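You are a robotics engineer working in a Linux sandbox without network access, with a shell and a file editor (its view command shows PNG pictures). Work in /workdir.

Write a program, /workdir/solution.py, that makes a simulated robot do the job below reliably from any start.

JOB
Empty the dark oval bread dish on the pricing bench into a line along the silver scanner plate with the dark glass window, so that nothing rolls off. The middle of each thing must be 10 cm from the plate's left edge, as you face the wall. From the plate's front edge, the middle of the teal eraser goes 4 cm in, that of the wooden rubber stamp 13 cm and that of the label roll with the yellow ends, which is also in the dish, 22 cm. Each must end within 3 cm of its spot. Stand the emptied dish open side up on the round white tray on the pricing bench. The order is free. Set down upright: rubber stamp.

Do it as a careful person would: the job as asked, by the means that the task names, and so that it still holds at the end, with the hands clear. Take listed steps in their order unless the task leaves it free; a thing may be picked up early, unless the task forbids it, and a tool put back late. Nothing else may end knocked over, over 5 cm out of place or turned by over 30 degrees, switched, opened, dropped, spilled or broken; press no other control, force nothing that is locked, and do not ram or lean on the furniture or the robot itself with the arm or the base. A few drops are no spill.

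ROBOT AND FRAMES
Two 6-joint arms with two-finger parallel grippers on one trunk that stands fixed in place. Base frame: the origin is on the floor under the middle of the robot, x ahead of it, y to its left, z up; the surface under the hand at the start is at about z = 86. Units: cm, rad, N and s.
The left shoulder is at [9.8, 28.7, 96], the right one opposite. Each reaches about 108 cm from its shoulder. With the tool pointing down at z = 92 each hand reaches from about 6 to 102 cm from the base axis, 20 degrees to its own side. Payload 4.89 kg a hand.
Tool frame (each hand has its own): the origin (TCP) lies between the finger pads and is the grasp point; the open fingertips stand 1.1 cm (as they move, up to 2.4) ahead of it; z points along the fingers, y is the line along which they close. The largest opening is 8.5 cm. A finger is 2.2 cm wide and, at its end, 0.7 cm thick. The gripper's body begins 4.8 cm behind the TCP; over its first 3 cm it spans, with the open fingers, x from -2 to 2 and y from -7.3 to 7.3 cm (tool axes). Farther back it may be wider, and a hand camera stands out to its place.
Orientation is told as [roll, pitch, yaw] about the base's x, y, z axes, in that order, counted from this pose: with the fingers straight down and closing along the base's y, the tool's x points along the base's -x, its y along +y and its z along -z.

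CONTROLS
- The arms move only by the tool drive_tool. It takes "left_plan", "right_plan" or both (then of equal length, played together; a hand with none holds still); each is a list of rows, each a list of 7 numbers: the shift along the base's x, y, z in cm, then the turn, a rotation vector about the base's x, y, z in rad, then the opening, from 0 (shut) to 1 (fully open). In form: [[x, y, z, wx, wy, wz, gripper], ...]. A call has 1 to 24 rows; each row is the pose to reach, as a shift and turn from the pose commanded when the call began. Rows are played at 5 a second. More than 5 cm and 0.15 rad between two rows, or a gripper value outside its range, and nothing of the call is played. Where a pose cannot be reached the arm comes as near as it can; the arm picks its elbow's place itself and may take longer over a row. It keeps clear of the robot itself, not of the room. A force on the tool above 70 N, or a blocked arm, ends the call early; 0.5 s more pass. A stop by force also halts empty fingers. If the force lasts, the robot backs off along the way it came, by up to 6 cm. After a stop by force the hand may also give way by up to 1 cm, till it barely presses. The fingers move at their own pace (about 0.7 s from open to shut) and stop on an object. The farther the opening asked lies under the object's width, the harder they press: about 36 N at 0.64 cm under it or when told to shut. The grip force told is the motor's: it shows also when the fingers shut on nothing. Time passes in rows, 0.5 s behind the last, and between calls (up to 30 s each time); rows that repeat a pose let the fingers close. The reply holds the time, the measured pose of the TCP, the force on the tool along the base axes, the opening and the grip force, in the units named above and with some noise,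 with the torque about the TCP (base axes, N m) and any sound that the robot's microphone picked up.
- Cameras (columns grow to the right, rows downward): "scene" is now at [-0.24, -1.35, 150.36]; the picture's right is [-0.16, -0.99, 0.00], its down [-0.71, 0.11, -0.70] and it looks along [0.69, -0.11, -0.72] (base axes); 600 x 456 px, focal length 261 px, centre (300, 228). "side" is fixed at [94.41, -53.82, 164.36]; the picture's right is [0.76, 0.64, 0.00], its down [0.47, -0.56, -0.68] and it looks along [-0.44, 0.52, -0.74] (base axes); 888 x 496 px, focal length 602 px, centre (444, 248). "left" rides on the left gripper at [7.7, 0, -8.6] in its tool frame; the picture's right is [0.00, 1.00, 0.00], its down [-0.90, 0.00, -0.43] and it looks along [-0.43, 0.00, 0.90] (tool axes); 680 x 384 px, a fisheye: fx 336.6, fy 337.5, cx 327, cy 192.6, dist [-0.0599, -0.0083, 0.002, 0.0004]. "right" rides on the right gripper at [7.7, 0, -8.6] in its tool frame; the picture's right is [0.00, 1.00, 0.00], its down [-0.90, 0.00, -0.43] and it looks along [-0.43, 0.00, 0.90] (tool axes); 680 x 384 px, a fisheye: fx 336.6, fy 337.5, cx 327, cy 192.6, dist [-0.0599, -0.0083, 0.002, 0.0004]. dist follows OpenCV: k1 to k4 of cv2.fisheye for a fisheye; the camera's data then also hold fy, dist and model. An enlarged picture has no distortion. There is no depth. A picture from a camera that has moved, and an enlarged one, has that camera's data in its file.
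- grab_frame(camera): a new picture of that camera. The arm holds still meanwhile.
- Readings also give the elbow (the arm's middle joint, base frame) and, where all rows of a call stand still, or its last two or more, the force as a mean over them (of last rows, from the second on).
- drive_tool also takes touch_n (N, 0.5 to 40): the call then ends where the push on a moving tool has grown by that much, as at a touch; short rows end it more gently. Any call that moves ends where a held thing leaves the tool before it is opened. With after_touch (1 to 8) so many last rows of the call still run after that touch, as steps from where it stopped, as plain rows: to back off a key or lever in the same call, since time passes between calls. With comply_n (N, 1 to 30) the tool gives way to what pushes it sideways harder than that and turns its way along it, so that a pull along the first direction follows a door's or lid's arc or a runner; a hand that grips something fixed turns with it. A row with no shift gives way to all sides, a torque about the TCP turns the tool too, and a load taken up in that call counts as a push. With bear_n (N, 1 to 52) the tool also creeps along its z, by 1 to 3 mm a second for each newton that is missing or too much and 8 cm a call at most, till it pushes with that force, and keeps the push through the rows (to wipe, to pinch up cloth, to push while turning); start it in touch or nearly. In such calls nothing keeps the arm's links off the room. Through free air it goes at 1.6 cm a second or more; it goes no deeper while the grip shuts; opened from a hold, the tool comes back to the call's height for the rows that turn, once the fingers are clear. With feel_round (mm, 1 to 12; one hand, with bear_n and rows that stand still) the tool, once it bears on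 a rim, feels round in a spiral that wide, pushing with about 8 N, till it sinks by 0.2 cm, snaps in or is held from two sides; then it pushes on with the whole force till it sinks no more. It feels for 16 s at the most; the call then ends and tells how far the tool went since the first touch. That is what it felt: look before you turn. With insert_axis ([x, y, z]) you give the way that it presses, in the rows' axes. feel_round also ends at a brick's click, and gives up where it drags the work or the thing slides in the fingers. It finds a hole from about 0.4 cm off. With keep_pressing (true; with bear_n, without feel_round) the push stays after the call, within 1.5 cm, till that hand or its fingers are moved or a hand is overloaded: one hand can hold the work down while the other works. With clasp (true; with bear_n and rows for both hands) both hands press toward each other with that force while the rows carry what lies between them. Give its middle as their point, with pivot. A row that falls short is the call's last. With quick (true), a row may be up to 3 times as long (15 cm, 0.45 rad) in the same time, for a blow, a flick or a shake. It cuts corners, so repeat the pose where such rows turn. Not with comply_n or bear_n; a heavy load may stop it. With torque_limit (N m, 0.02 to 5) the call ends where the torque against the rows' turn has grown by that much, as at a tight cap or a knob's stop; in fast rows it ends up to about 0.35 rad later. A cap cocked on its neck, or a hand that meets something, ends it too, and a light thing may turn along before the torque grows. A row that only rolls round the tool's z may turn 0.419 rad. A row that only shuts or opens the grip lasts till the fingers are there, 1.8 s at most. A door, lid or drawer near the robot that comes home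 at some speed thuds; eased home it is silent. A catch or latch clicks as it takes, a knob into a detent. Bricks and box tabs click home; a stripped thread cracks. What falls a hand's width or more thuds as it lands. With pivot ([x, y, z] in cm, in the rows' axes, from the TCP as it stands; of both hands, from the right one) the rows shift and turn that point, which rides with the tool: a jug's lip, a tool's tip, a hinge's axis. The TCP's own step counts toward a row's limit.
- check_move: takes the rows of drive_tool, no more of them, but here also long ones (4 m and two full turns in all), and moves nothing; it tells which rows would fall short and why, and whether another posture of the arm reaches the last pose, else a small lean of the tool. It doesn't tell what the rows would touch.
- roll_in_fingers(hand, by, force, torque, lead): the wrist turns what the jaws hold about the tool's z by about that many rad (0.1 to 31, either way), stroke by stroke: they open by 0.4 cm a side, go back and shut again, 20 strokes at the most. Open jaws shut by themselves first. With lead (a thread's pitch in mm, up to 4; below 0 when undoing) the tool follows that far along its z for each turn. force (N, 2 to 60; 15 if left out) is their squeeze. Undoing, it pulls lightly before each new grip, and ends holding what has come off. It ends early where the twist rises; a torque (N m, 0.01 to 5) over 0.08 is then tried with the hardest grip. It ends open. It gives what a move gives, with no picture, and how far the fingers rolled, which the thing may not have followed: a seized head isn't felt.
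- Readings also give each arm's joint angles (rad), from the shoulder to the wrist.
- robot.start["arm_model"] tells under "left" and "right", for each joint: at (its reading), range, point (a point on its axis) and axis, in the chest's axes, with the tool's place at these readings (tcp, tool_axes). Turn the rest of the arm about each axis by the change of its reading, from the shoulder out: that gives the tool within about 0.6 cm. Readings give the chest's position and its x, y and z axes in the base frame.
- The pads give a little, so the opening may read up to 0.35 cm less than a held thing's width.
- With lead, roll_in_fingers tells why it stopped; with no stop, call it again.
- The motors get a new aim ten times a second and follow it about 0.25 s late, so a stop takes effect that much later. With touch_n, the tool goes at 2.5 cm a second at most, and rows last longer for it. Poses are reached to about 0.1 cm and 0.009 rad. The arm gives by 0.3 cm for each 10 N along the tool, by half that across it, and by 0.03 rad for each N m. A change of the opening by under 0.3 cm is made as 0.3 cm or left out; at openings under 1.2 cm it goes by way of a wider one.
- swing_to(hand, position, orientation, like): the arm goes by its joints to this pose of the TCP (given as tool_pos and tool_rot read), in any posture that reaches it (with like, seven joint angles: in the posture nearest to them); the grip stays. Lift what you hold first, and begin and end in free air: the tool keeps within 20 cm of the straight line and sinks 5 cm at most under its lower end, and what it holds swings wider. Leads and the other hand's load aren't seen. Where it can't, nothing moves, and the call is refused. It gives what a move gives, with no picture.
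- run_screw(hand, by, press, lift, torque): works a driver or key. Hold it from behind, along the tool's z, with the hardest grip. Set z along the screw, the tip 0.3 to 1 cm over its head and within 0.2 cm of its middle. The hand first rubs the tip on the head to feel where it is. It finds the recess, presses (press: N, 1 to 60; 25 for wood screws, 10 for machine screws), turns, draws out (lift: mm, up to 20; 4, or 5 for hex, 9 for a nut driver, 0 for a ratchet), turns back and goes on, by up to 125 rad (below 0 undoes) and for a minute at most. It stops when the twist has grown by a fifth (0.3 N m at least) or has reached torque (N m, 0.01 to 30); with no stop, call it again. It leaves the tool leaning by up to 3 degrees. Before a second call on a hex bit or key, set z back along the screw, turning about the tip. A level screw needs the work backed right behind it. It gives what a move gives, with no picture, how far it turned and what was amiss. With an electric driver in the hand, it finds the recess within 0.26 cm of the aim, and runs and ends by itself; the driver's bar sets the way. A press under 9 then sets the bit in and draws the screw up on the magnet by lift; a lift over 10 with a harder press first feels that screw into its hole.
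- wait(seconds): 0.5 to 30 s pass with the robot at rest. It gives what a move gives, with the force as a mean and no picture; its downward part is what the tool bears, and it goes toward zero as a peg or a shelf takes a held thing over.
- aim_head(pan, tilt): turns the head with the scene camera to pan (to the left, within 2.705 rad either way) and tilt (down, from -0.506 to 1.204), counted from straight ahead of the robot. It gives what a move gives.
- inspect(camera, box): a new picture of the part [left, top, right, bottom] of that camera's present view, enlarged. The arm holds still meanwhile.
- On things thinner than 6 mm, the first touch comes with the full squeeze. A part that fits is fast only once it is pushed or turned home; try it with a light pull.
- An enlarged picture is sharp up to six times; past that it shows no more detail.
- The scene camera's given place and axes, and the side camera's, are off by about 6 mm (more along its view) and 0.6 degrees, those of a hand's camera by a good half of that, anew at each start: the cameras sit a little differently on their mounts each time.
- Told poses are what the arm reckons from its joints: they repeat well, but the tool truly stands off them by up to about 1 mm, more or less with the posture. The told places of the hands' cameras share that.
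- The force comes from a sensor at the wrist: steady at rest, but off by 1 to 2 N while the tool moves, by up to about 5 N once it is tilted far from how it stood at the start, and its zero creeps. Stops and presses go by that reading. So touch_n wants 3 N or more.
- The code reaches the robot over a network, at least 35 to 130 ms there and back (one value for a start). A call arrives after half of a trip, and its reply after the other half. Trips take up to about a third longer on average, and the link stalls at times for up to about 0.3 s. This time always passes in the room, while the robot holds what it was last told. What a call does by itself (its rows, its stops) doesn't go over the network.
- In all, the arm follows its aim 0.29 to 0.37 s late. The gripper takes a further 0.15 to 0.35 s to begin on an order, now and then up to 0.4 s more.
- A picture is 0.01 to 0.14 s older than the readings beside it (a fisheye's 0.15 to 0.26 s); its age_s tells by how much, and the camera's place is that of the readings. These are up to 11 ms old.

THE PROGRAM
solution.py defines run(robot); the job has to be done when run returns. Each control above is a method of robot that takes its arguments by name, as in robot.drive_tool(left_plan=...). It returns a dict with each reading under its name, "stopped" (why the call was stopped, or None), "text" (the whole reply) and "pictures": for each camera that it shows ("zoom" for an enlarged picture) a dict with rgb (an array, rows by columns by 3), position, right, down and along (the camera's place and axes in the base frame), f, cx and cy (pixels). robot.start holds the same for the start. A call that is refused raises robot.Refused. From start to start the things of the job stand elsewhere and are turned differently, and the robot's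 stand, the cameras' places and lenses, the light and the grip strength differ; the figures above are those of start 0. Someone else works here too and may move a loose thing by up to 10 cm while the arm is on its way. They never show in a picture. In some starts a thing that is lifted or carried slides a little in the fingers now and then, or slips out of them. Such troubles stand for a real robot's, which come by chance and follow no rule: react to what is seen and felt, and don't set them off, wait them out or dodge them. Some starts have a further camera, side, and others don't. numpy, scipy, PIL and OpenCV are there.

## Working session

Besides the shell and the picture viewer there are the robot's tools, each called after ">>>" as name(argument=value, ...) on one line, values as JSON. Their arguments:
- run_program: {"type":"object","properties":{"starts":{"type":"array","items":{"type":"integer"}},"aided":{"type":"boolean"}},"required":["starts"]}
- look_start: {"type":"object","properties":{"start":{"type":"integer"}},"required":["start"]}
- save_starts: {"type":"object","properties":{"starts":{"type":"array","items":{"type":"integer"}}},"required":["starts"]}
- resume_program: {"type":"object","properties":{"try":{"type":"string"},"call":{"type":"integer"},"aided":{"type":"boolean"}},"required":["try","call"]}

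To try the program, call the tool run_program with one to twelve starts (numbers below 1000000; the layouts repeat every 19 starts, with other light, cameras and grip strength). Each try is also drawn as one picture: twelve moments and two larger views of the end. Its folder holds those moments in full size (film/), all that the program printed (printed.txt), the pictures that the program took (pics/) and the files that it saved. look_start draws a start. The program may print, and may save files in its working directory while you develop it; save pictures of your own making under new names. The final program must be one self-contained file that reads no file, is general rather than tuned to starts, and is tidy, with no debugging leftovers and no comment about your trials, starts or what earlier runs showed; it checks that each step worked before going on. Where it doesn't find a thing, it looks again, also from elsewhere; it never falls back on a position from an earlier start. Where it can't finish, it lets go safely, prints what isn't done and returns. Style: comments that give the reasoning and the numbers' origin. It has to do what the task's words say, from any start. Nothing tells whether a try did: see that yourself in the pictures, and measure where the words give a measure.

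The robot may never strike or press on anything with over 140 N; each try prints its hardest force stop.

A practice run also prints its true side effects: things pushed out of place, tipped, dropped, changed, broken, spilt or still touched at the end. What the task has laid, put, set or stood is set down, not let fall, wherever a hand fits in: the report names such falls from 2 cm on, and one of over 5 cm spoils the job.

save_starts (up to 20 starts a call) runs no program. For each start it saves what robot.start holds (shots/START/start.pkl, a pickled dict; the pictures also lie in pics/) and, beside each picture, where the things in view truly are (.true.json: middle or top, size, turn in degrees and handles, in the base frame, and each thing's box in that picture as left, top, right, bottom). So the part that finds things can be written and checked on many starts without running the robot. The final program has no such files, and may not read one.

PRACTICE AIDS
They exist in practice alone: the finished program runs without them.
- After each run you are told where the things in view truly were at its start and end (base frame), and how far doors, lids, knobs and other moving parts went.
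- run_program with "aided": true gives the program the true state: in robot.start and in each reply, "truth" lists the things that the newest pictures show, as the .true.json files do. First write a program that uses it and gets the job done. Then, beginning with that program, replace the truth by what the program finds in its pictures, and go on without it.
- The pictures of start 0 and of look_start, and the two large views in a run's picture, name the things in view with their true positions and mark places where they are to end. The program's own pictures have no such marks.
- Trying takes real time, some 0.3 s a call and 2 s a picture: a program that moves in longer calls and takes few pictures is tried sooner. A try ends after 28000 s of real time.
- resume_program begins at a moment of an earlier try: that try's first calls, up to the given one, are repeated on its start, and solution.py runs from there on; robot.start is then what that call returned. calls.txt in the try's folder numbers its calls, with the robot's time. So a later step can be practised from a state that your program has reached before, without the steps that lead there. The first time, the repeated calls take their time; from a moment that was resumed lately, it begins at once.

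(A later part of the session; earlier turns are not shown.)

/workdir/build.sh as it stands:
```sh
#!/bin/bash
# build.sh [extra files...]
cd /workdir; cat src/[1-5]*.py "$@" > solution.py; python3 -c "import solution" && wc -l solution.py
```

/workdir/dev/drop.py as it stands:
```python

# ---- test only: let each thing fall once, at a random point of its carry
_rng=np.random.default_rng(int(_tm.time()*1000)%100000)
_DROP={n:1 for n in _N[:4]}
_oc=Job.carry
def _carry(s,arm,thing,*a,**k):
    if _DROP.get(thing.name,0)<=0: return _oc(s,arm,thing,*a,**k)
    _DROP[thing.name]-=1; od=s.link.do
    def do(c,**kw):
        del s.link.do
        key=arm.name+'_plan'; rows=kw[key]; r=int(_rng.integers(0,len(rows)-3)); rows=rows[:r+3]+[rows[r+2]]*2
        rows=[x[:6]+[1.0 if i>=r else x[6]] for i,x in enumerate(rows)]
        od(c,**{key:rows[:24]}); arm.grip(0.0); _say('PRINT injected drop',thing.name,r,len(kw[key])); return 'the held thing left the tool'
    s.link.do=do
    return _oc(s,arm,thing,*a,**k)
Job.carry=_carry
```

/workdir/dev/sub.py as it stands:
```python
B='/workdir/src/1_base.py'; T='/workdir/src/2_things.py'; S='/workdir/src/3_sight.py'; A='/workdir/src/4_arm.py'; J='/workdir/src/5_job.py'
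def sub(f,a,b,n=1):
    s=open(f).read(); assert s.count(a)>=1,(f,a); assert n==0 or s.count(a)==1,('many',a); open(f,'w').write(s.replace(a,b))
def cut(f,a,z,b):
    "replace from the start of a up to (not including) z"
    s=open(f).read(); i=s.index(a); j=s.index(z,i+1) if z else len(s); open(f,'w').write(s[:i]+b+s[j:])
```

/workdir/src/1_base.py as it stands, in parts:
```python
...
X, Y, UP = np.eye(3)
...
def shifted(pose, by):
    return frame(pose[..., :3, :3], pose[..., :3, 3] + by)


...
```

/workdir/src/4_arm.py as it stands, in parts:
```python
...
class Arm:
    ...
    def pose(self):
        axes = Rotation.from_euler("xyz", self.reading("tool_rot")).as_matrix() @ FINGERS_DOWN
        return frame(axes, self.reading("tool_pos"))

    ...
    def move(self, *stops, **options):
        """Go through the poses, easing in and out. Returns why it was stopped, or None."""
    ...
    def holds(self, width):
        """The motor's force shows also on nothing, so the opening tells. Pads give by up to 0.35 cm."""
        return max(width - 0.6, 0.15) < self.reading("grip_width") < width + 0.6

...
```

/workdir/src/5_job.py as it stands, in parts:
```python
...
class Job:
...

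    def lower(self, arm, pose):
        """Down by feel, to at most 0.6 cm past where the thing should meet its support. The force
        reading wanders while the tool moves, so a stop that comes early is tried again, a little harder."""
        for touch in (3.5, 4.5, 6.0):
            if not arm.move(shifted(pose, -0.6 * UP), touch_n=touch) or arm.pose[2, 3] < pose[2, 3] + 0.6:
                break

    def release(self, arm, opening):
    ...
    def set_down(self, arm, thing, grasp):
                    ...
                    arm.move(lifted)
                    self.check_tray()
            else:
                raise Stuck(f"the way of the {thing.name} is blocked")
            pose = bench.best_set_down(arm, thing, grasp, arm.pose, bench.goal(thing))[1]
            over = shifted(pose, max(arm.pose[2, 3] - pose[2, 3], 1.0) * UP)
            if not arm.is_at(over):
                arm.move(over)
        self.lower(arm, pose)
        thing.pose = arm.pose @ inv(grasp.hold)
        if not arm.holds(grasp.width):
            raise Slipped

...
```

>>> run_program(starts=[0,1,2,4,12,14], aided=true)

```text
start 0: the program ran to its end; ended at 274 s after 145 calls; force stops 0; side effects: none; picture: runs/012_start0/film.png
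truly, at the start (base frame, cm): label roll middle [44.0, 12.0, 90.1], turned -89.0 degrees; scanner plate top [76.0, 20.0, 86.2], turned -90.0 degrees; rubber stamp middle [40.8, 20.0, 90.5], turned -98.0 degrees; eraser middle [44.3, 17.3, 87.0], turned -94.0 degrees; bread dish middle [44.0, 17.0, 89.4], turned -90.0 degrees; round tray middle [44.4, -23.5, 87.6], turned 169.0 degrees; woven tray middle [78.0, 52.5, 89.1], turned -88.0 degrees; barcode scanner trigger middle [100.7, 37.5, 98.5], turned to -0.0 degrees (shut 0.0, open 12.0); barcode scanner middle [104.0, 37.5, 95.6], turned -90.0 degrees; lid middle [105.5, 55.0, 102.7], turned -80.0 degrees; promotion sticker middle [64.2, -29.5, 86.1], turned -94.0 degrees
truly, at the end (base frame, cm): label roll middle [84.0, 19.8, 89.2], turned -90.0 degrees; scanner plate top [76.0, 20.0, 86.2], turned -90.0 degrees; rubber stamp middle [75.0, 19.9, 90.1], turned -91.0 degrees; eraser middle [66.0, 19.9, 86.8], turned -90.0 degrees; bread dish middle [44.4, -23.4, 89.7], turned -90.0 degrees; round tray middle [44.4, -23.5, 87.6], turned 169.0 degrees; promotion sticker middle [63.7, -36.5, 86.1], turned -94.0 degrees; backing card middle [64.0, -33.0, 86.0], turned -94.0 degrees; promotion sticker middle [64.2, -29.5, 86.1], turned -94.0 degrees
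truly, parts that move: barcode scanner trigger turns from 0 (shut) to 12 (open) degrees: -0 at the start, -0 to -0 on the way, -0 at the end; price checker switch turns from -12 (shut) to 12 (open) degrees: 12 at the start, 12 to 12 on the way, 12 at the end; clear key slides from 0 (shut) to 3 (open) mm: -0 at the start, -0 to -0 on the way, -0 at the end; print key slides from 0 (shut) to 3 (open) mm: -0 at the start, -0 to -0 on the way, -0 at the end; printer lid turns from 0 (shut) to 95 (open) degrees: -0 at the start, -0 to -0 on the way, -0 at the end; left stock cupboard door turns from 0 (shut) to 108 (open) degrees: 0 at the start, 0 to 0 on the way, 0 at the end; right stock cupboard door turns from 0 (shut) to 108 (open) degrees: 0 at the start, 0 to 0 on the way, 0 at the end
The rubber stamp slipped; looking for it.
Done: all four things were seen in their places.

start 1: the program ran to its end; ended at 242 s after 127 calls; force stops 0; side effects: none; picture: runs/012_start1/film.png
truly, at the start (base frame, cm): label roll middle [49.0, 7.1, 90.1], turned -88.0 degrees; scanner plate top [81.0, 15.0, 86.2], turned -90.0 degrees; rubber stamp middle [46.9, 14.7, 90.3], turned -99.0 degrees; eraser middle [49.4, 12.7, 87.0], turned -97.0 degrees; bread dish middle [49.0, 12.0, 89.4], turned -90.0 degrees; round tray middle [52.2, -24.9, 87.6], turned -89.0 degrees; promotion sticker middle [69.2, -34.5, 86.1], turned -94.0 degrees; backing card middle [69.0, -38.0, 86.0], turned -94.0 degrees; promotion sticker middle [68.8, -41.5, 86.1], turned -94.0 degrees; woven tray middle [83.0, 47.5, 89.1], turned -87.0 degrees
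truly, at the end (base frame, cm): label roll middle [89.0, 15.0, 89.2], turned -86.0 degrees; scanner plate top [81.0, 15.0, 86.2], turned -90.0 degrees; rubber stamp middle [80.0, 14.9, 90.1], turned -90.0 degrees; eraser middle [71.0, 15.0, 86.8], turned -90.0 degrees; bread dish middle [52.0, -25.0, 89.7], turned -90.0 degrees; round tray middle [52.2, -24.9, 87.6], turned -89.0 degrees; promotion sticker middle [68.8, -41.5, 86.1], turned -94.0 degrees; backing card middle [69.0, -38.0, 86.0], turned -94.0 degrees; promotion sticker middle [69.2, -34.5, 86.1], turned -94.0 degrees
truly, parts that move: barcode scanner trigger turns from 0 (shut) to 12 (open) degrees: -0 at the start, -0 to -0 on the way, -0 at the end; price checker switch turns from -12 (shut) to 12 (open) degrees: 12 at the start, 12 to 12 on the way, 12 at the end; clear key slides from 0 (shut) to 3 (open) mm: -0 at the start, -0 to -0 on the way, -0 at the end; print key slides from 0 (shut) to 3 (open) mm: -0 at the start, -0 to -0 on the way, -0 at the end; printer lid turns from 0 (shut) to 95 (open) degrees: -0 at the start, -0 to -0 on the way, -0 at the end; left stock cupboard door turns from 0 (shut) to 108 (open) degrees: 0 at the start, 0 to 0 on the way, 0 at the end; right stock cupboard door turns from 0 (shut) to 108 (open) degrees: 0 at the start, 0 to 0 on the way, 0 at the end
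Done: all four things were seen in their places.

start 2: the program ran to its end; ended at 253 s after 129 calls; force stops 0; side effects: none; picture: runs/012_start2/film.png
truly, at the start (base frame, cm): label roll middle [44.0, 12.0, 90.1], turned -89.0 degrees; scanner plate top [76.0, 20.0, 86.2], turned -90.0 degrees; rubber stamp middle [40.8, 20.0, 90.5], turned -98.0 degrees; eraser middle [44.3, 17.3, 87.0], turned -94.0 degrees; bread dish middle [44.0, 17.0, 89.4], turned -90.0 degrees; round tray middle [42.9, -29.4, 87.6], turned -15.0 degrees; woven tray middle [78.0, 52.5, 89.1], turned -88.0 degrees; promotion sticker middle [64.2, -29.5, 86.1], turned -94.0 degrees
truly, at the end (base frame, cm): label roll middle [84.0, 20.0, 89.2], turned -92.0 degrees; scanner plate top [76.0, 20.0, 86.2], turned -90.0 degrees; rubber stamp middle [74.9, 20.0, 90.1], turned -94.0 degrees; eraser middle [65.9, 19.9, 86.8], turned -90.0 degrees; bread dish middle [42.8, -29.3, 89.7], turned -90.0 degrees; round tray middle [42.9, -29.4, 87.6], turned -15.0 degrees; promotion sticker middle [63.7, -36.5, 86.1], turned -94.0 degrees; backing card middle [64.0, -33.0, 86.0], turned -94.0 degrees; promotion sticker middle [64.2, -29.5, 86.1], turned -94.0 degrees
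truly, parts that move: barcode scanner trigger turns from 0 (shut) to 12 (open) degrees: -0 at the start, -0 to -0 on the way, -0 at the end; price checker switch turns from -12 (shut) to 12 (open) degrees: 12 at the start, 12 to 12 on the way, 12 at the end; clear key slides from 0 (shut) to 3 (open) mm: -0 at the start, -0 to -0 on the way, -0 at the end; print key slides from 0 (shut) to 3 (open) mm: -0 at the start, -0 to -0 on the way, -0 at the end; printer lid turns from 0 (shut) to 95 (open) degrees: -0 at the start, -0 to -0 on the way, -0 at the end; left stock cupboard door turns from 0 (shut) to 108 (open) degrees: 0 at the start, 0 to 0 on the way, 0 at the end; right stock cupboard door turns from 0 (shut) to 108 (open) degrees: 0 at the start, 0 to 0 on the way, 0 at the end
Done: all four things were seen in their places.

start 4: the program ran to its end; ended at 242 s after 125 calls; force stops 0; side effects: none; picture: runs/012_start4/film.png
truly, at the start (base frame, cm): label roll middle [49.0, 17.1, 90.1], turned -88.0 degrees; scanner plate top [81.0, 25.0, 86.2], turned -90.0 degrees; rubber stamp middle [46.9, 24.7, 90.3], turned -99.0 degrees; eraser middle [49.4, 22.7, 87.0], turned -97.0 degrees; bread dish middle [49.0, 22.0, 89.4], turned -90.0 degrees; round tray middle [47.5, -12.9, 87.6], turned 151.0 degrees; promotion sticker middle [69.2, -24.5, 86.1], turned -94.0 degrees; backing card middle [69.0, -28.0, 86.0], turned -94.0 degrees
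truly, at the end (base frame, cm): label roll middle [89.0, 25.0, 89.2], turned -96.0 degrees; scanner plate top [81.0, 25.0, 86.2], turned -90.0 degrees; rubber stamp middle [80.1, 25.0, 90.1], turned -90.0 degrees; eraser middle [71.0, 24.9, 86.8], turned -90.0 degrees; bread dish middle [47.4, -12.8, 89.7], turned -89.0 degrees; round tray middle [47.5, -12.9, 87.6], turned 151.0 degrees; promotion sticker middle [68.7, -31.5, 86.1], turned -94.0 degrees
truly, parts that move: barcode scanner trigger turns from 0 (shut) to 12 (open) degrees: -0 at the start, -0 to -0 on the way, -0 at the end; price checker switch turns from -12 (shut) to 12 (open) degrees: 12 at the start, 12 to 12 on the way, 12 at the end; clear key slides from 0 (shut) to 3 (open) mm: -0 at the start, -0 to -0 on the way, -0 at the end; print key slides from 0 (shut) to 3 (open) mm: -0 at the start, -0 to -0 on the way, -0 at the end; printer lid turns from 0 (shut) to 95 (open) degrees: -0 at the start, -0 to -0 on the way, -0 at the end; left stock cupboard door turns from 0 (shut) to 108 (open) degrees: 0 at the start, 0 to 0 on the way, 0 at the end; right stock cupboard door turns from 0 (shut) to 108 (open) degrees: 0 at the start, 0 to 0 on the way, 0 at the end
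Done: all four things were seen in their places.

start 12: the program ran to its end; ended at 258 s after 141 calls; force stops 0; side effects: none; picture: runs/012_start12/film.png
truly, at the start (base frame, cm): label roll middle [54.0, 12.1, 90.1], turned -88.0 degrees; scanner plate top [86.0, 20.0, 86.2], turned -90.0 degrees; rubber stamp middle [51.9, 19.7, 90.3], turned -99.0 degrees; eraser middle [54.4, 17.7, 87.0], turned -97.0 degrees; bread dish middle [54.0, 17.0, 89.4], turned -90.0 degrees; round tray middle [72.2, -11.7, 87.6], turned -87.0 degrees; promotion sticker middle [74.2, -29.5, 86.1], turned -94.0 degrees; backing card middle [74.0, -33.0, 86.0], turned -94.0 degrees; promotion sticker middle [73.8, -36.5, 86.1], turned -94.0 degrees; woven tray middle [88.0, 52.5, 89.1], turned -87.0 degrees
truly, at the end (base frame, cm): label roll middle [94.0, 20.0, 89.2], turned -87.0 degrees; scanner plate top [86.0, 20.0, 86.2], turned -90.0 degrees; rubber stamp middle [85.0, 20.0, 90.1], turned -91.0 degrees; eraser middle [76.0, 20.0, 86.8], turned -90.0 degrees; bread dish middle [72.1, -11.7, 89.7], turned -90.0 degrees; round tray middle [72.2, -11.7, 87.6], turned -87.0 degrees
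truly, parts that move: barcode scanner trigger turns from 0 (shut) to 12 (open) degrees: -0 at the start, -0 to -0 on the way, -0 at the end; price checker switch turns from -12 (shut) to 12 (open) degrees: 12 at the start, 12 to 12 on the way, 12 at the end; clear key slides from 0 (shut) to 3 (open) mm: -0 at the start, -0 to -0 on the way, -0 at the end; print key slides from 0 (shut) to 3 (open) mm: -0 at the start, -0 to -0 on the way, -0 at the end; printer lid turns from 0 (shut) to 95 (open) degrees: -0 at the start, -0 to -0 on the way, -0 at the end; left stock cupboard door turns from 0 (shut) to 108 (open) degrees: 0 at the start, 0 to 0 on the way, 0 at the end
The rubber stamp slipped; looking for it.
Done: all four things were seen in their places.

start 14: the program ran to its end; ended at 331 s after 170 calls; force stops 0; side effects: none; picture: runs/012_start14/film.png
truly, at the start (base frame, cm): label roll middle [49.0, 12.1, 90.1], turned -88.0 degrees; scanner plate top [81.0, 20.0, 86.2], turned -90.0 degrees; rubber stamp middle [46.9, 19.7, 90.3], turned -99.0 degrees; eraser middle [49.4, 17.7, 87.0], turned -97.0 degrees; bread dish middle [49.0, 17.0, 89.4], turned -90.0 degrees; round tray middle [46.6, -24.9, 87.6], turned 101.0 degrees
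truly, at the end (base frame, cm): label roll middle [88.9, 20.0, 89.2], turned -94.0 degrees; scanner plate top [81.0, 20.0, 86.2], turned -90.0 degrees; rubber stamp middle [80.1, 20.1, 90.1], turned -90.0 degrees; eraser middle [71.0, 20.0, 86.8], turned -90.0 degrees; bread dish middle [46.6, -24.9, 89.7], turned -90.0 degrees; round tray middle [46.6, -24.9, 87.6], turned 101.0 degrees; promotion sticker middle [68.7, -36.5, 86.1], turned -94.0 degrees; backing card middle [69.0, -33.0, 86.0], turned -94.0 degrees
truly, parts that move: barcode scanner trigger turns from 0 (shut) to 12 (open) degrees: -0 at the start, -0 to -0 on the way, -0 at the end; price checker switch turns from -12 (shut) to 12 (open) degrees: 12 at the start, 12 to 12 on the way, 12 at the end; clear key slides from 0 (shut) to 3 (open) mm: -0 at the start, -0 to -0 on the way, -0 at the end; print key slides from 0 (shut) to 3 (open) mm: -0 at the start, -0 to -0 on the way, -0 at the end; printer lid turns from 0 (shut) to 95 (open) degrees: -0 at the start, -0 to -0 on the way, -0 at the end; left stock cupboard door turns from 0 (shut) to 108 (open) degrees: 0 at the start, 0 to 0 on the way, 0 at the end; right stock cupboard door turns from 0 (shut) to 108 (open) degrees: 0 at the start, 0 to 0 on the way, 0 at the end
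The eraser slipped; looking for it.
The bread dish slipped; looking for it.
Done: all four things were seen in their places.
```

```bash
cd /workdir && python3 dev/an.py 12
```

```text
== 012_start0
   #51  drive left None stopped in row 13 (left hand): the held thing left the tool; the commanded pose is now the measured one [75.11, 19.84, 96.36] F [-0.5, 0.0, 1.9] w 0.0
   #51  PRINT The rubber stamp slipped; looking for it.
   #52  drive left None stopped in row 3 (left hand): the held thing left the tool; the commanded pose is now the measured one [75.14, 19.86, 99.16] F [0.5, 0.5, 0.2] w 0.0
   #124  grasp_as_seen bread dish NEW 1 [43.97 16.84 93.72] yaw 90 tilt 3 ERR [ 0.16 -0.14 0.11] (true yaw -90.0 tilt 3) w 0.33 rot [0.457, -0.003, -1.571] (0.1s)
== 012_start1
   #106  outline bread dish 0.64 [49. 12.04 94.86] yaw 90 tilt 1 ERR [0.16 0. 0.26] (true yaw -90.0 tilt 1)
   #108  outline bread dish 0.77 [ 52.17 -25.05 95.08] yaw 90 tilt 1 ERR [ 0.23 -0.03 0.18] (true yaw -90.0 tilt 1)
== 012_start2
   #108  outline bread dish 0.63 [43.95 17.01 94.71] yaw 91 tilt 1 ERR [0.13 0.04 0.11] (true yaw -90.0 tilt 1)
== 012_start4
== 012_start12
   #51  drive left None stopped in row 12 (left hand): the held thing left the tool; the commanded pose is now the measured one [84.98, 19.96, 96.07] F [-0.6, -0.2, 0.3] w 0.0
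   #51  PRINT The rubber stamp slipped; looking for it.
== 012_start14
   #79  drive left 4.5 stopped in row 1 (left hand):  [70.88, 20.08, 89.76] F [0.3, -0.3, 1.6] w 0.0
   #80  drive left 6.0 stopped in row 2 (left hand):  [70.88, 20.08, 89.76] F [-0.1, -0.5, 1.6] w 0.0
   #80  PRINT The eraser slipped; looking for it.
   #127  drive left None stopped in row 6 (left hand): the held thing left the tool; the commanded pose is now the measured one [42.73, 17.06, 100.4] F [0.2, 1.0, -0.4] w 0.0
   #127  PRINT The bread dish slipped; looking for it.
   #149  outline bread dish 0.67 [50.49 16.81 94.41] yaw 91 tilt 1 ERR [ 0.12 -0.02 0.3 ] (true yaw -89.0 tilt 1)
   #149  grasp_as_seen bread dish same 1 [50.51 17. 94.62] yaw 91 tilt 0 ERR [0.09 0.1 0.52] (true yaw -89.0 tilt 1) w 0.35 rot [0.464, 0.001, -1.55] (0.1s)
   #151  grasp_as_seen bread dish same 1 [ 46.63 -24.89 94.97] yaw 90 tilt 0 ERR [0.04 0.02 0.47] (true yaw -90.0 tilt 1) w 0.35 rot [0.457, -0.005, -1.578] (0.1s)
   #153  set_down None [ 46.71 -24.83 86.87] yaw 90 tilt 0 ERR [0.1 0.07 0.47] (true yaw -90.0 tilt 1) (0.3s)
```

```bash
cd /workdir && for s in 0 12; do echo == $s; grep -E "#(4[5-9]|5[0-9]|6[0-2])\]" -A0 runs/012_start$s/log.txt | cut -c1-220; done; echo == 14; grep -E "#(7[2-9]|8[0-9]|12[3-9]|13[0-9])\]" runs/012_start14/log.txt | cut -c1-240; sed -n 47,54p runs/012_start0/calls.txt | cut -c1-200
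```

```text
== 0
[  84.8 #46]   track rubber stamp [40.9  19.94 90.68] yaw 82 tilt 20 ERR [ 0.1  -0.06  0.18] (true yaw -98.0 tilt 19) shift [0.07 0.05 0.  ]
[  84.8 #46] still_there rubber stamp True (0.1s)
[  88.2 #47]     drive left 5.0  [39.82, 20.09, 93.56] F [-1.3, 0.1, 1.0] w 5.0 
[  90.4 #48] take left rubber stamp True w 3.12 gf 36.1 F [-1.4, -0.2, 1.4] rot [-0.011, -0.34, -0.119] (0.1s)
[  92.5 #49]       TRUE rubber stamp [40.8, 20.0, 90.5] -> [40.9, 20.0, 99.6] -98.0 19
[  92.5 #50]   track rubber stamp [40.77 19.94 99.79] yaw 83 tilt 19 ERR [-0.13 -0.06  0.19] (true yaw -98.0 tilt 19) shift [-0.04  0.02 -0.03]
[  92.5 #50] grasp_as_seen rubber stamp same 1 [40.81 19.93 99.81] yaw 83 tilt 19 ERR [-0.09 -0.07  0.21] (true yaw -98.0 tilt 19) w 3.12 rot [-0.011, -0.338, -0.119] (0.1s)
[  96.0 #51]       TRUE rubber stamp [40.9, 20.0, 99.6] -> [74.4, 19.9, 90.1] -102.0 0
[  96.0 #51]     drive left None stopped in row 13 (left hand): the held thing left the tool; the commanded pose is now the measured one [75.11, 19.84, 96.36] F [-0.5, 0.0, 1.9] w 0.0 
[  96.0 #51] PRINT The rubber stamp slipped; looking for it.
[  97.1 #52]     drive left None stopped in row 3 (left hand): the held thing left the tool; the commanded pose is now the measured one [75.14, 19.86, 99.16] F [0.5, 0.5, 0.2] w 0.0 
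[ 107.3 #58] look_for_items 
--
[ 107.3 #59] best_grasp left rubber stamp cost 0.12 own 0.00 open 5.0 rpy [-0.    0.   -0.21] at [0.   0.   3.01] (0.5s)
[ 107.3 #59] best_grasp right rubber stamp cost 0.62 own 0.25 open 5.0 rpy [ 0.   -0.5   0.58] at [-0.26  0.26  2.91] (0.2s)
[ 112.8 #62]   track rubber stamp [74.6 19.8 90.1] yaw 79 tilt 0 ERR [ 0.2 -0.1  0. ] (true yaw -102.0 tilt 0) shift [0.1  0.03 0.  ]
[ 112.8 #62] still_there rubber stamp True (0.1s)
== 12
[  85.6 #46]   track rubber stamp [51.91 19.72 90.3 ] yaw 79 tilt 0 ERR [0.01 0.02 0.  ] (true yaw -99.0 tilt 0) shift [0.09 0.01 0.  ]
[  85.6 #46] still_there rubber stamp True (0.1s)
[  89.0 #47]     drive left 5.0  [51.8, 19.73, 93.35] F [-0.4, 0.2, 0.2] w 4.99 
[  91.2 #48] take left rubber stamp True w 3.12 gf 19.8 F [-0.3, -0.1, 0.2] rot [0.005, 0.002, -0.155] (0.1s)
[  93.3 #49]       TRUE rubber stamp [51.9, 19.7, 90.3] -> [51.9, 19.7, 99.5] -99.0 0
[  93.3 #50]   track rubber stamp [51.71 19.67 99.55] yaw 81 tilt 1 ERR [-0.19 -0.03  0.05] (true yaw -99.0 tilt 0) shift [-0.04 -0.02  0.06]
[  93.3 #50] grasp_as_seen rubber stamp same 1 [51.76 19.7  99.49] yaw 81 tilt 0 ERR [-0.14 -0.   -0.01] (true yaw -99.0 tilt 0) w 3.12 rot [0.005, 0.002, -0.155] (0.1s)
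[  96.2 #51]       TRUE rubber stamp [51.9, 19.7, 99.5] -> [83.4, 20.1, 90.1] -94.0 0
[  96.2 #51]     drive left None stopped in row 12 (left hand): the held thing left the tool; the commanded pose is now the measured one [84.98, 19.96, 96.07] F [-0.6, -0.2, 0.3] w 0.0 
[  96.2 #51] PRINT The rubber stamp slipped; looking for it.
[ 108.0 #58] look_for_items 
--
[ 108.0 #59] best_grasp left rubber stamp cost 0.20 own 0.00 open 5.0 rpy [-0.   -0.   -0.05] at [0.   0.   3.01] (0.4s)
[ 108.0 #59] best_grasp right rubber stamp cost 1.15 own 0.40 open 5.0 rpy [-0.   -0.8   0.47] at [-0.27  0.47  2.78] (0.1s)
[ 113.1 #62]   track rubber stamp [83.47 20.07 90.1 ] yaw 87 tilt 0 ERR [ 0.07 -0.03  0.  ] (true yaw -94.0 tilt 0) shift [ 0.11 -0.01  0.  ]
[ 113.1 #62] still_there rubber stamp True (0.1s)
== 14
[ 138.1 #72]     drive left 5.0  [49.34, 17.79, 88.44] F [0.3, -0.7, 0.6] w 8.01 
[ 140.4 #73] take left eraser True w 6.2 gf 39.6 F [0.4, -0.5, 0.8] rot [0.002, 0.004, -0.127] (0.1s)
[ 142.6 #74]       TRUE eraser [49.4, 17.8, 87.0] -> [49.4, 17.8, 95.9] -97.0 0
[ 142.6 #75]   track eraser [49.23 17.84 95.96] yaw 83 tilt 2 ERR [-0.17  0.04  0.06] (true yaw -97.0 tilt 0) shift [-0.09  0.04 -0.24]
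[ 142.6 #75] grasp_as_seen eraser same 1 [49.31 17.8  96.2 ] yaw 83 tilt 0 ERR [-0.09  0.    0.3 ] (true yaw -97.0 tilt 0) w 6.2 rot [0.002, 0.004, -0.127] (0.1s)
[ 145.6 #76]       TRUE eraser [49.4, 17.8, 95.9] -> [71.0, 20.0, 89.4] -90.0 0
[ 145.6 #77]   track eraser [70.86 20.07 89.53] yaw 90 tilt 1 ERR [-0.14  0.07  0.13] (true yaw -90.0 tilt 0) shift [-0.1   0.01 -0.25]
[ 145.6 #77] grasp_as_seen eraser same 1 [70.96 20.06 89.78] yaw 90 tilt 0 ERR [-0.04  0.06  0.38] (true yaw -90.0 tilt 0) w 6.2 rot [-0.002, -0.005, 0.0] (0.1s)
[ 147.4 #78]       TRUE eraser [71.0, 20.0, 89.4] -> [71.1, 18.8, 86.8] -91.0 0
[ 147.4 #78]     drive left 3.5 stopped in row 2 (left hand): the held thing left the tool; the commanded pose is now the measured one [70.96, 20.05, 89.79] F [0.1, -1.2, 7.4] w 1.08 
[ 148.3 #79]     drive left 4.5 stopped in row 1 (left hand): the force on the tool changed by as much as was asked; the commanded pose now li [70.88, 20.08, 89.76] F [0.3, -0.3, 1.6] w 0.0 
[ 149.4 #80]     drive left 6.0 stopped in row 2 (left hand): the force on the tool changed by as much as was asked; the commanded pose now li [70.88, 20.08, 89.76] F [-0.1, -0.5, 1.6] w 0.0 
[ 149.4 #80] PRINT The eraser slipped; looking for it.
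[ 162.0 #87] look_for_items 
[ 162.0 #88] best_grasp left eraser cost 0.35 own 0.00 open 4.0 rpy [-0.   -0.   -1.59] at [-0.   -0.    2.02] (0.1s)
[ 162.0 #88] best_grasp right eraser cost 1.15 own 0.70 open 4.0 rpy [ 0.   -0.35  1.55] at [-0.83 -0.    2.25] (0.1s)
[ 231.1 #124]   outline bread dish 0.96 [49.05 17.1  86.  ] yaw 90 tilt 0 ERR [ 0.05  0.1  -0.  ] (true yaw -90.0 tilt 0)
[ 231.1 #124] still_there bread dish True (0.1s)
[ 235.9 #125]     drive left 5.0  [42.76, 17.04, 91.8] F [0.2, 0.9, 0.8] w 3.23 
[ 238.3 #126] take left bread dish True w 0.4 gf 36.2 F [1.3, 0.8, 2.8] rot [0.464, -0.002, -1.571] (0.1s)
[ 239.8 #127]       TRUE bread dish [48.8, 17.0, 89.4] -> [50.6, 17.0, 89.4] -89.0 0
[ 239.8 #127]     drive left None stopped in row 6 (left hand): the held thing left the tool; the commanded pose is now the measured one [42.73, 17.06, 100.4] F [0.2, 1.0, -0.4] w 0.0 
[ 239.8 #127] PRINT The bread dish slipped; looking for it.
[ 249.4 #133] measure_outline True left 3 bread dish [50.49 17.02 86.  ] yaw 91 tilt 0 ERR [-0.11  0.02  0.  ] (true yaw -89.0 tilt 0) mount [-0.11 -0.16  0.6 ] share 0.88/4 (1.1s)
47 88.2 s drive_tool
48 90.4 s drive_tool
49 92.5 s drive_tool
50 92.5 s inspect
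51 96.0 s drive_tool
52 97.1 s drive_tool
53 100.4 s drive_tool
54 100.5 s inspect
```

```bash
cd /workdir/dev && python3 - <<'E'
from sub import *
sub(J,'''    def lower(self, arm, pose):''','''    def lower(self, arm, pose, width):''')
sub(J,'''            if not arm.move(shifted(pose, -0.6 * UP), touch_n=touch) or arm.pose[2, 3] < pose[2, 3] + 0.6:
                break
''','''            stopped = arm.move(shifted(pose, -0.6 * UP), touch_n=touch)
            if not stopped or arm.pose[2, 3] < pose[2, 3] + 0.6 or not arm.holds(width):
                break
''')
sub(J,'self.lower(arm, pose)','self.lower(arm, pose, grasp.width)')
E
cd .. && ./build.sh dev/wrap.py dev/drop.py
```

```text
1577 solution.py
```

>>> run_program(starts=[5,6,7,8], aided=true)

```text
start 5: the program ran to its end; ended at 1849 s after 954 calls; force stops 0; side effects: stamp tipped; stamp was dropped, not set down; picture: runs/013_start5/film.png
truly, at the start (base frame, cm): label roll middle [49.0, 17.1, 90.1], turned -88.0 degrees; scanner plate top [81.0, 25.0, 86.2], turned -90.0 degrees; rubber stamp middle [46.9, 24.7, 90.3], turned -99.0 degrees; eraser middle [49.4, 22.7, 87.0], turned -97.0 degrees; bread dish middle [49.0, 22.0, 89.4], turned -90.0 degrees; round tray middle [48.4, -12.2, 87.6], turned -113.0 degrees; woven tray middle [83.0, 57.5, 89.1], turned -88.0 degrees; promotion sticker middle [69.2, -24.5, 86.1], turned -94.0 degrees; backing card middle [69.0, -28.0, 86.0], turned -94.0 degrees
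truly, at the end (base frame, cm): label roll middle [51.7, 17.8, 89.9], turned -78.0 degrees; scanner plate top [81.0, 25.0, 86.2], turned -90.0 degrees; rubber stamp middle [67.9, 34.8, 88.3], turned 93.0 degrees; eraser middle [71.1, 24.9, 86.8], turned -90.0 degrees; bread dish middle [51.2, 21.8, 89.4], turned -82.0 degrees; round tray middle [48.4, -12.2, 87.6], turned -113.0 degrees; promotion sticker middle [68.7, -31.5, 86.1], turned -94.0 degrees
truly, parts that move: barcode scanner trigger turns from 0 (shut) to 12 (open) degrees: -0 at the start, -0 to -0 on the way, -0 at the end; price checker switch turns from -12 (shut) to 12 (open) degrees: 12 at the start, 12 to 12 on the way, 12 at the end; clear key slides from 0 (shut) to 3 (open) mm: -0 at the start, -0 to -0 on the way, -0 at the end; print key slides from 0 (shut) to 3 (open) mm: -0 at the start, -0 to -0 on the way, -0 at the end; printer lid turns from 0 (shut) to 95 (open) degrees: -0 at the start, -0 to -0 on the way, -0 at the end; top label chest drawer slides from 0 (shut) to 655 (open) mm: 0 at the start, 0 to 0 on the way, 0 at the end; left stock cupboard door turns from 0 (shut) to 108 (open) degrees: 0 at the start, 0 to 0 on the way, 0 at the end

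The label roll was not where it had been seen, or was not caught; looking again.
The label roll was not where it had been seen, or was not caught; looking again.
The label roll was not where it had been seen, or was not caught; looking again.
The label roll was not where it had been seen, or was not caught; looking again.
The label roll was not where it had been seen, or was not caught; looking again.
The label roll was not where it had been seen, or was not caught; looking again.
Left for now: the label roll would not stay on its place.
The rubber stamp was not where it had been seen, or was not caught; looking again.
The rubber stamp was not where it had been seen, or was not caught; looking again.
The rubber stamp was not where it had been seen, or was not caught; looking again.
The rubber stamp was not where it had been seen, or was not caught; looking again.
The rubber stamp was not where it had been seen, or was not caught; looking again.
The rubber stamp was not where it had been seen, or was not caught; looking again.
The rubber stamp was not where it had been seen, or was not caught; looking again.
Left for now: the rubber stamp would not stay on its place.
The label roll was not where it had been seen, or was not caught; looking again.
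The label roll was not where it had been seen, or was not caught; looking again.
The label roll was not where it had been seen, or was not caught; looking again.
The label roll was not where it had been seen, or was not caught; looking again.
The label roll was not where it had been seen, or was not caught; looking again.
The label roll was not where it had been seen, or was not caught; looking again.
The label roll was not where it had been seen, or was not caught; looking again.
Left for now: the label roll would not stay on its place.
The rubber stamp was not where it had been seen, or was not caught; looking again.
The rubber stamp was not where it had been seen, or was not caught; looking again.
The rubber stamp was not where it had been seen, or was not caught; looking again.
The rubber stamp was not where it had been seen, or was not caught; looking again.
The rubber stamp was not where it had been seen, or was not caught; looking again.
The rubber stamp was not where it had been seen, or was not caught; looking again.
The rubber stamp was not where it had been seen, or was not caught; looking again.
Left for now: the rubber stamp would not stay on its place.
Not done: label roll, rubber stamp, bread dish.

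start 6: the program ran to its end; ended at 407 s after 209 calls; force stops 0; side effects: none; picture: runs/013_start6/film.png
truly, at the start (base frame, cm): label roll middle [49.0, 7.1, 90.1], turned -88.0 degrees; scanner plate top [81.0, 15.0, 86.2], turned -90.0 degrees; rubber stamp middle [46.9, 14.7, 90.3], turned -99.0 degrees; eraser middle [49.4, 12.7, 87.0], turned -97.0 degrees; bread dish middle [49.0, 12.0, 89.4], turned -90.0 degrees; round tray middle [47.4, -36.4, 87.6], turned -85.0 degrees
truly, at the end (base frame, cm): label roll middle [89.2, 14.8, 89.2], turned -93.0 degrees; scanner plate top [81.0, 15.0, 86.2], turned -90.0 degrees; rubber stamp middle [80.0, 15.0, 90.1], turned -91.0 degrees; eraser middle [71.0, 15.0, 86.8], turned 0.0 degrees; bread dish middle [47.1, -36.3, 89.7], turned -89.0 degrees; round tray middle [47.4, -36.4, 87.6], turned -85.0 degrees; promotion sticker middle [68.8, -41.5, 86.1], turned -94.0 degrees; backing card middle [69.0, -38.0, 86.0], turned -94.0 degrees; promotion sticker middle [69.2, -34.5, 86.1], turned -94.0 degrees
truly, parts that move: barcode scanner trigger turns from 0 (shut) to 12 (open) degrees: -0 at the start, -0 to -0 on the way, -0 at the end; price checker switch turns from -12 (shut) to 12 (open) degrees: 12 at the start, 12 to 12 on the way, 12 at the end; clear key slides from 0 (shut) to 3 (open) mm: -0 at the start, -0 to -0 on the way, -0 at the end; print key slides from 0 (shut) to 3 (open) mm: -0 at the start, -0 to -0 on the way, -0 at the end; printer lid turns from 0 (shut) to 95 (open) degrees: -0 at the start, -0 to -0 on the way, -0 at the end; left stock cupboard door turns from 0 (shut) to 108 (open) degrees: 0 at the start, 0 to 0 on the way, 0 at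 the end
The label roll slipped; looking for it.
The rubber stamp slipped; looking for it.
The eraser slipped; looking for it.
The bread dish slipped; looking for it.
Done: all four things were seen in their places.

start 7: the program ran to its end; ended at 416 s after 215 calls; force stops 0; side effects: eraser tipped; picture: runs/013_start7/film.png
truly, at the start (base frame, cm): label roll middle [54.0, 7.0, 90.1], turned -89.0 degrees; scanner plate top [86.0, 15.0, 86.2], turned -90.0 degrees; rubber stamp middle [50.8, 15.0, 90.5], turned -98.0 degrees; eraser middle [54.3, 12.3, 87.0], turned -94.0 degrees; bread dish middle [54.0, 12.0, 89.4], turned -90.0 degrees; round tray middle [53.1, -34.9, 87.6], turned -153.0 degrees; promotion sticker middle [74.2, -34.5, 86.1], turned -94.0 degrees; backing card middle [74.0, -38.0, 86.0], turned -94.0 degrees; promotion sticker middle [73.7, -41.5, 86.1], turned -94.0 degrees
truly, at the end (base frame, cm): label roll middle [94.0, 15.1, 89.2], turned -88.0 degrees; scanner plate top [86.0, 15.0, 86.2], turned -90.0 degrees; rubber stamp middle [84.9, 15.0, 90.1], turned -90.0 degrees; eraser middle [76.2, 15.0, 86.8], turned -180.0 degrees; bread dish middle [53.0, -35.2, 89.7], turned -90.0 degrees; round tray middle [53.1, -35.4, 87.6], turned -154.0 degrees
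truly, parts that move: barcode scanner trigger turns from 0 (shut) to 12 (open) degrees: -0 at the start, -0 to -0 on the way, -0 at the end; price checker switch turns from -12 (shut) to 12 (open) degrees: 12 at the start, 12 to 12 on the way, 12 at the end; clear key slides from 0 (shut) to 3 (open) mm: -0 at the start, -0 to -0 on the way, -0 at the end; print key slides from 0 (shut) to 3 (open) mm: -0 at the start, -0 to -0 on the way, -0 at the end; printer lid turns from 0 (shut) to 95 (open) degrees: -0 at the start, -0 to -0 on the way, -0 at the end; left stock cupboard door turns from 0 (shut) to 108 (open) degrees: 0 at the start, 0 to 0 on the way, 0 at the end; right stock cupboard door turns from 0 (shut) to 108 (open) degrees: 0 at the start, 0 to 0 on the way, 0 at the end
The label roll slipped; looking for it.
The rubber stamp slipped; looking for it.
The eraser slipped; looking for it.
The bread dish slipped; looking for it.
Done: all four things were seen in their places.

start 8: the program ran to its end; ended at 397 s after 203 calls; force stops 0; side effects: none; picture: runs/013_start8/film.png
truly, at the start (base frame, cm): label roll middle [44.0, 7.0, 90.1], turned -89.0 degrees; scanner plate top [76.0, 15.0, 86.2], turned -90.0 degrees; rubber stamp middle [40.8, 15.1, 90.5], turned -98.0 degrees; eraser middle [44.3, 12.3, 87.0], turned -94.0 degrees; bread dish middle [44.0, 12.0, 89.4], turned -90.0 degrees; round tray middle [43.2, -29.9, 87.6], turned 151.0 degrees; promotion sticker middle [64.2, -34.5, 86.1], turned -94.0 degrees; woven tray middle [78.0, 47.5, 89.1], turned -87.0 degrees
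truly, at the end (base frame, cm): label roll middle [84.0, 15.0, 89.2], turned -81.0 degrees; scanner plate top [76.0, 15.0, 86.2], turned -90.0 degrees; rubber stamp middle [75.1, 15.0, 90.1], turned -89.0 degrees; eraser middle [66.0, 15.1, 86.8], turned -90.0 degrees; bread dish middle [43.2, -29.9, 89.7], turned -90.0 degrees; round tray middle [43.2, -29.9, 87.6], turned 151.0 degrees; promotion sticker middle [63.8, -41.5, 86.1], turned -94.0 degrees; backing card middle [64.0, -38.0, 86.0], turned -94.0 degrees; promotion sticker middle [64.2, -34.5, 86.1], turned -94.0 degrees
truly, parts that move: barcode scanner trigger turns from 0 (shut) to 12 (open) degrees: -0 at the start, -0 to -0 on the way, -0 at the end; price checker switch turns from -12 (shut) to 12 (open) degrees: 12 at the start, 12 to 12 on the way, 12 at the end; clear key slides from 0 (shut) to 3 (open) mm: -0 at the start, -0 to -0 on the way, -0 at the end; print key slides from 0 (shut) to 3 (open) mm: -0 at the start, -0 to -0 on the way, -0 at the end; printer lid turns from 0 (shut) to 95 (open) degrees: -0 at the start, -0 to -0 on the way, -0 at the end; left stock cupboard door turns from 0 (shut) to 108 (open) degrees: 0 at the start, 0 to 0 on the way, 0 at the end; right stock cupboard door turns from 0 (shut) to 108 (open) degrees: 0 at the start, 0 to 0 on the way, 0 at the end
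The label roll slipped; looking for it.
The rubber stamp slipped; looking for it.
The eraser slipped; looking for it.
The bread dish slipped; looking for it.
Done: all four things were seen in their places.
```

```bash
cd /workdir && python3 dev/an.py 13_5 | head -75 | cut -c1-190; python3 dev/an.py 13_7 | cut -c1-190
```

```text
== 013_start5
   #26  TRUE rubber stamp [46.9, 24.6, 90.3] -> [49.6, 26.0, 90.3] -100.0 0
   #26  TRUE eraser [49.5, 22.7, 87.0] -> [52.0, 24.8, 87.0] -100.0 0
   #26  TRUE bread dish [49.0, 22.0, 89.4] -> [51.2, 21.8, 89.4] -82.0 0
   #27  PRINT injected drop label roll 1 14
   #27  PRINT The label roll slipped; looking for it.
   #53  measure_outline False left 7 bread dish [51.11 21.74 86. ] yaw 98 tilt 0 ERR [-0.09 -0.06 0. ] (true yaw -82.0 tilt 0) mount [ 0.07 -0.02 0.37] share 0.65/40 (4.3s)
   #68  best_grasp left label roll cost 5.28 own 0.47 open 7.9 rpy [-0.32 0.6 0.02] at [-0.11 0.4 -1.3 ] (0.3s)
   #71  track label roll None
   #71  still_there label roll False (0.1s)
   #71  take left label roll False w 7.92 gf 0.0 F [-0.2, 2.1, 1.3] rot [-0.319, 0.593, 0.023] (0.1s)
   #71  PRINT The label roll was not where it had been seen, or was not caught; looking again.
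   #92  best_grasp left label roll cost 5.28 own 0.47 open 7.9 rpy [-0.32 0.6 0.02] at [ 0.11 -0.4 -1.3 ] (0.3s)
   #95  track label roll None
   #95  still_there label roll False (0.1s)
   #95  take left label roll False w 7.92 gf 0.1 F [-0.8, 2.7, 1.0] rot [-0.319, 0.595, 0.023] (0.1s)
   #95  PRINT The label roll was not where it had been seen, or was not caught; looking again.
   #116  best_grasp left label roll cost 5.28 own 0.47 open 7.9 rpy [-0.32 0.6 0.03] at [-0.4 -0.11 -1.3 ] (0.3s)
   #119  track label roll None
   #119  still_there label roll False (0.1s)
   #119  take left label roll False w 7.92 gf 0.0 F [-0.3, 2.5, 1.7] rot [-0.319, 0.595, 0.021] (0.1s)
   #119  PRINT The label roll was not where it had been seen, or was not caught; looking again.
   #140  best_grasp left label roll cost 5.28 own 0.47 open 7.9 rpy [-0.32 0.6 0.03] at [ 0.11 -0.4 -1.3 ] (0.2s)
   #143  track label roll None
   #143  still_there label roll False (0.1s)
   #143  take left label roll False w 7.92 gf 0.0 F [-0.5, 2.8, 1.4] rot [-0.312, 0.602, 0.024] (0.1s)
   #143  PRINT The label roll was not where it had been seen, or was not caught; looking again.
   #164  best_grasp left label roll cost 5.28 own 0.47 open 7.9 rpy [-0.32 0.6 0.02] at [-0.4 0.11 1.3 ] (0.2s)
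   #167  track label roll None
   #167  still_there label roll False (0.1s)
   #167  take left label roll False w 7.92 gf 0.1 F [-1.1, 2.2, 1.8] rot [-0.318, 0.597, 0.021] (0.1s)
   #167  PRINT The label roll was not where it had been seen, or was not caught; looking again.
   #188  best_grasp left label roll cost 5.28 own 0.47 open 7.9 rpy [-0.32 0.6 0.03] at [0.11 0.4 1.3 ] (0.2s)
   #191  track label roll None
   #191  still_there label roll False (0.1s)
   #191  take left label roll False w 7.92 gf 0.0 F [-0.9, 2.6, 2.0] rot [-0.326, 0.601, 0.015] (0.1s)
   #191  PRINT The label roll was not where it had been seen, or was not caught; looking again.
   #211  PRINT Left for now: the label roll would not stay on its place.
   #228  PRINT injected drop rubber stamp 5 12
   #228  PRINT The rubber stamp slipped; looking for it.
   #235  rubber stamp [67.76 34.55 87.8 ] yaw 1 tilt 90 ERR [-0.14 -0.25 -0.5 ] (true yaw 93.0 tilt 110) (0.9s)
   #242  best_grasp left rubber stamp cost 3.35 own 1.38 open 5.0 rpy [0.04 0.99 1.65] at [-1.35 0. 3.21] (0.1s)
   #247  drive left 5.0 stopped in row 4 (left hand):  [67.78, 38.24, 90.95] F [1.8, 2.7, 1.9] w 5.0
   #248  take left rubber stamp False w 5.0 gf 0.0 F [1.0, 3.7, 1.5] rot [0.037, 0.981, 1.651] (0.1s)
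   #248  PRINT The rubber stamp was not where it had been seen, or was not caught; looking again.
   #255  best_grasp left rubber stamp cost 4.38 own 1.38 open 5.0 rpy [0.05 0.99 1.65] at [-1.35 0. 3.21] (0.1s)
   #260  drive left 5.0 stopped in row 4 (left hand):  [67.8, 38.2, 90.89] F [0.6, 2.7, 1.3] w 5.0
   #261  take left rubber stamp False w 5.0 gf 0.1 F [1.1, 3.2, 0.9] rot [0.044, 0.99, 1.641] (0.1s)
   #261  PRINT The rubber stamp was not where it had been seen, or was not caught; looking again.
   #268  best_grasp left rubber stamp cost 5.37 own 1.38 open 5.0 rpy [0.04 0.99 1.65] at [-1.35 0. 3.21] (0.1s)
   #273  drive left 5.0 stopped in row 4 (left hand):  [67.76, 38.24, 90.56] F [0.9, 3.2, 1.8] w 5.0
   #274  take left rubber stamp False w 5.0 gf 0.0 F [1.1, 3.1, 1.3] rot [0.043, 0.991, 1.646] (0.1s)
   #274  PRINT The rubber stamp was not where it had been seen, or was not caught; looking again.
   #281  best_grasp left rubber stamp cost 6.33 own 1.38 open 5.0 rpy [0.02 0.98 1.63] at [-1.35 0. 3.21] (0.1s)
   #286  drive left 5.0 stopped in row 5 (left hand):  [67.75, 38.26, 90.44] F [0.9, 3.3, 1.0] w 5.0
   #287  take left rubber stamp False w 5.0 gf 0.0 F [1.2, 3.4, 0.9] rot [0.028, 0.99, 1.637] (0.1s)
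   #287  PRINT The rubber stamp was not where it had been seen, or was not caught; looking again.
   #294  best_grasp left rubber stamp cost 7.34 own 1.38 open 5.0 rpy [0.02 0.98 1.64] at [-1.35 0. 3.21] (0.1s)
   #299  drive left 5.0 stopped in row 5 (left hand):  [67.75, 38.27, 90.4] F [1.4, 2.9, 0.9] w 5.0
   #300  take left rubber stamp False w 5.0 gf 0.1 F [1.3, 2.8, 0.4] rot [0.023, 0.986, 1.637] (0.1s)
   #300  PRINT The rubber stamp was not where it had been seen, or was not caught; looking again.
   #307  best_grasp left rubber stamp cost 8.39 own 1.38 open 5.0 rpy [0.02 0.99 1.63] at [-1.35 0. 3.21] (0.1s)
   #312  drive left 5.0 stopped in row 5 (left hand):  [67.75, 38.21, 90.36] F [1.4, 2.0, 1.6] w 5.0
   #313  take left rubber stamp False w 5.0 gf 0.1 F [0.8, 2.8, -0.1] rot [0.009, 0.993, 1.616] (0.1s)
   #313  PRINT The rubber stamp was not where it had been seen, or was not caught; looking again.
   #319  PRINT Left for now: the rubber stamp would not stay on its place.
   #327  best_grasp left eraser cost 4.76 own 1.50 open 3.0 rpy [-0. 0.2 -1.74] at [-0.48 0. 2.49] (0.1s)
   #337  PRINT injected drop eraser 5 9
   #337  PRINT The eraser slipped; looking for it.
   #369  rubber stamp [66.68 33.1 92.62] yaw -90 tilt 84 ERR [-1.22 -1.7 4.32] (true yaw 93.0 tilt 110)
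   #393  track label roll None
   #393  still_there label roll False (0.1s)
   #393  take left label roll False w 7.92 gf 0.1 F [-1.0, 3.0, 1.2] rot [-0.321, 0.6, 0.023] (0.1s)
   #393  PRINT The label roll was not where it had been seen, or was not caught; looking again.
   #417  track label roll None
== 013_start7
   #27  PRINT injected drop label roll 6 14
   #27  PRINT The label roll slipped; looking for it.
   #48  track label roll None
   #74  TRUE eraser [54.3, 12.4, 87.0] -> [54.9, 12.1, 87.0] -97.0 0
   #75  PRINT injected drop rubber stamp 0 13
   #75  PRINT The rubber stamp slipped; looking for it.
   #122  PRINT injected drop eraser 4 10
   #122  PRINT The eraser slipped; looking for it.
   #170  outline bread dish 0.67 [53.89 11.95 95.01] yaw 90 tilt 1 ERR [0.14 0. 0.21] (true yaw -90.0 tilt 1)
   #171  TRUE round tray [53.1, -34.9, 87.6] -> [53.1, -35.4, 87.6] -154.0 0
   #172  PRINT injected drop bread dish 6 15
   #172  PRINT The bread dish slipped; looking for it.
```

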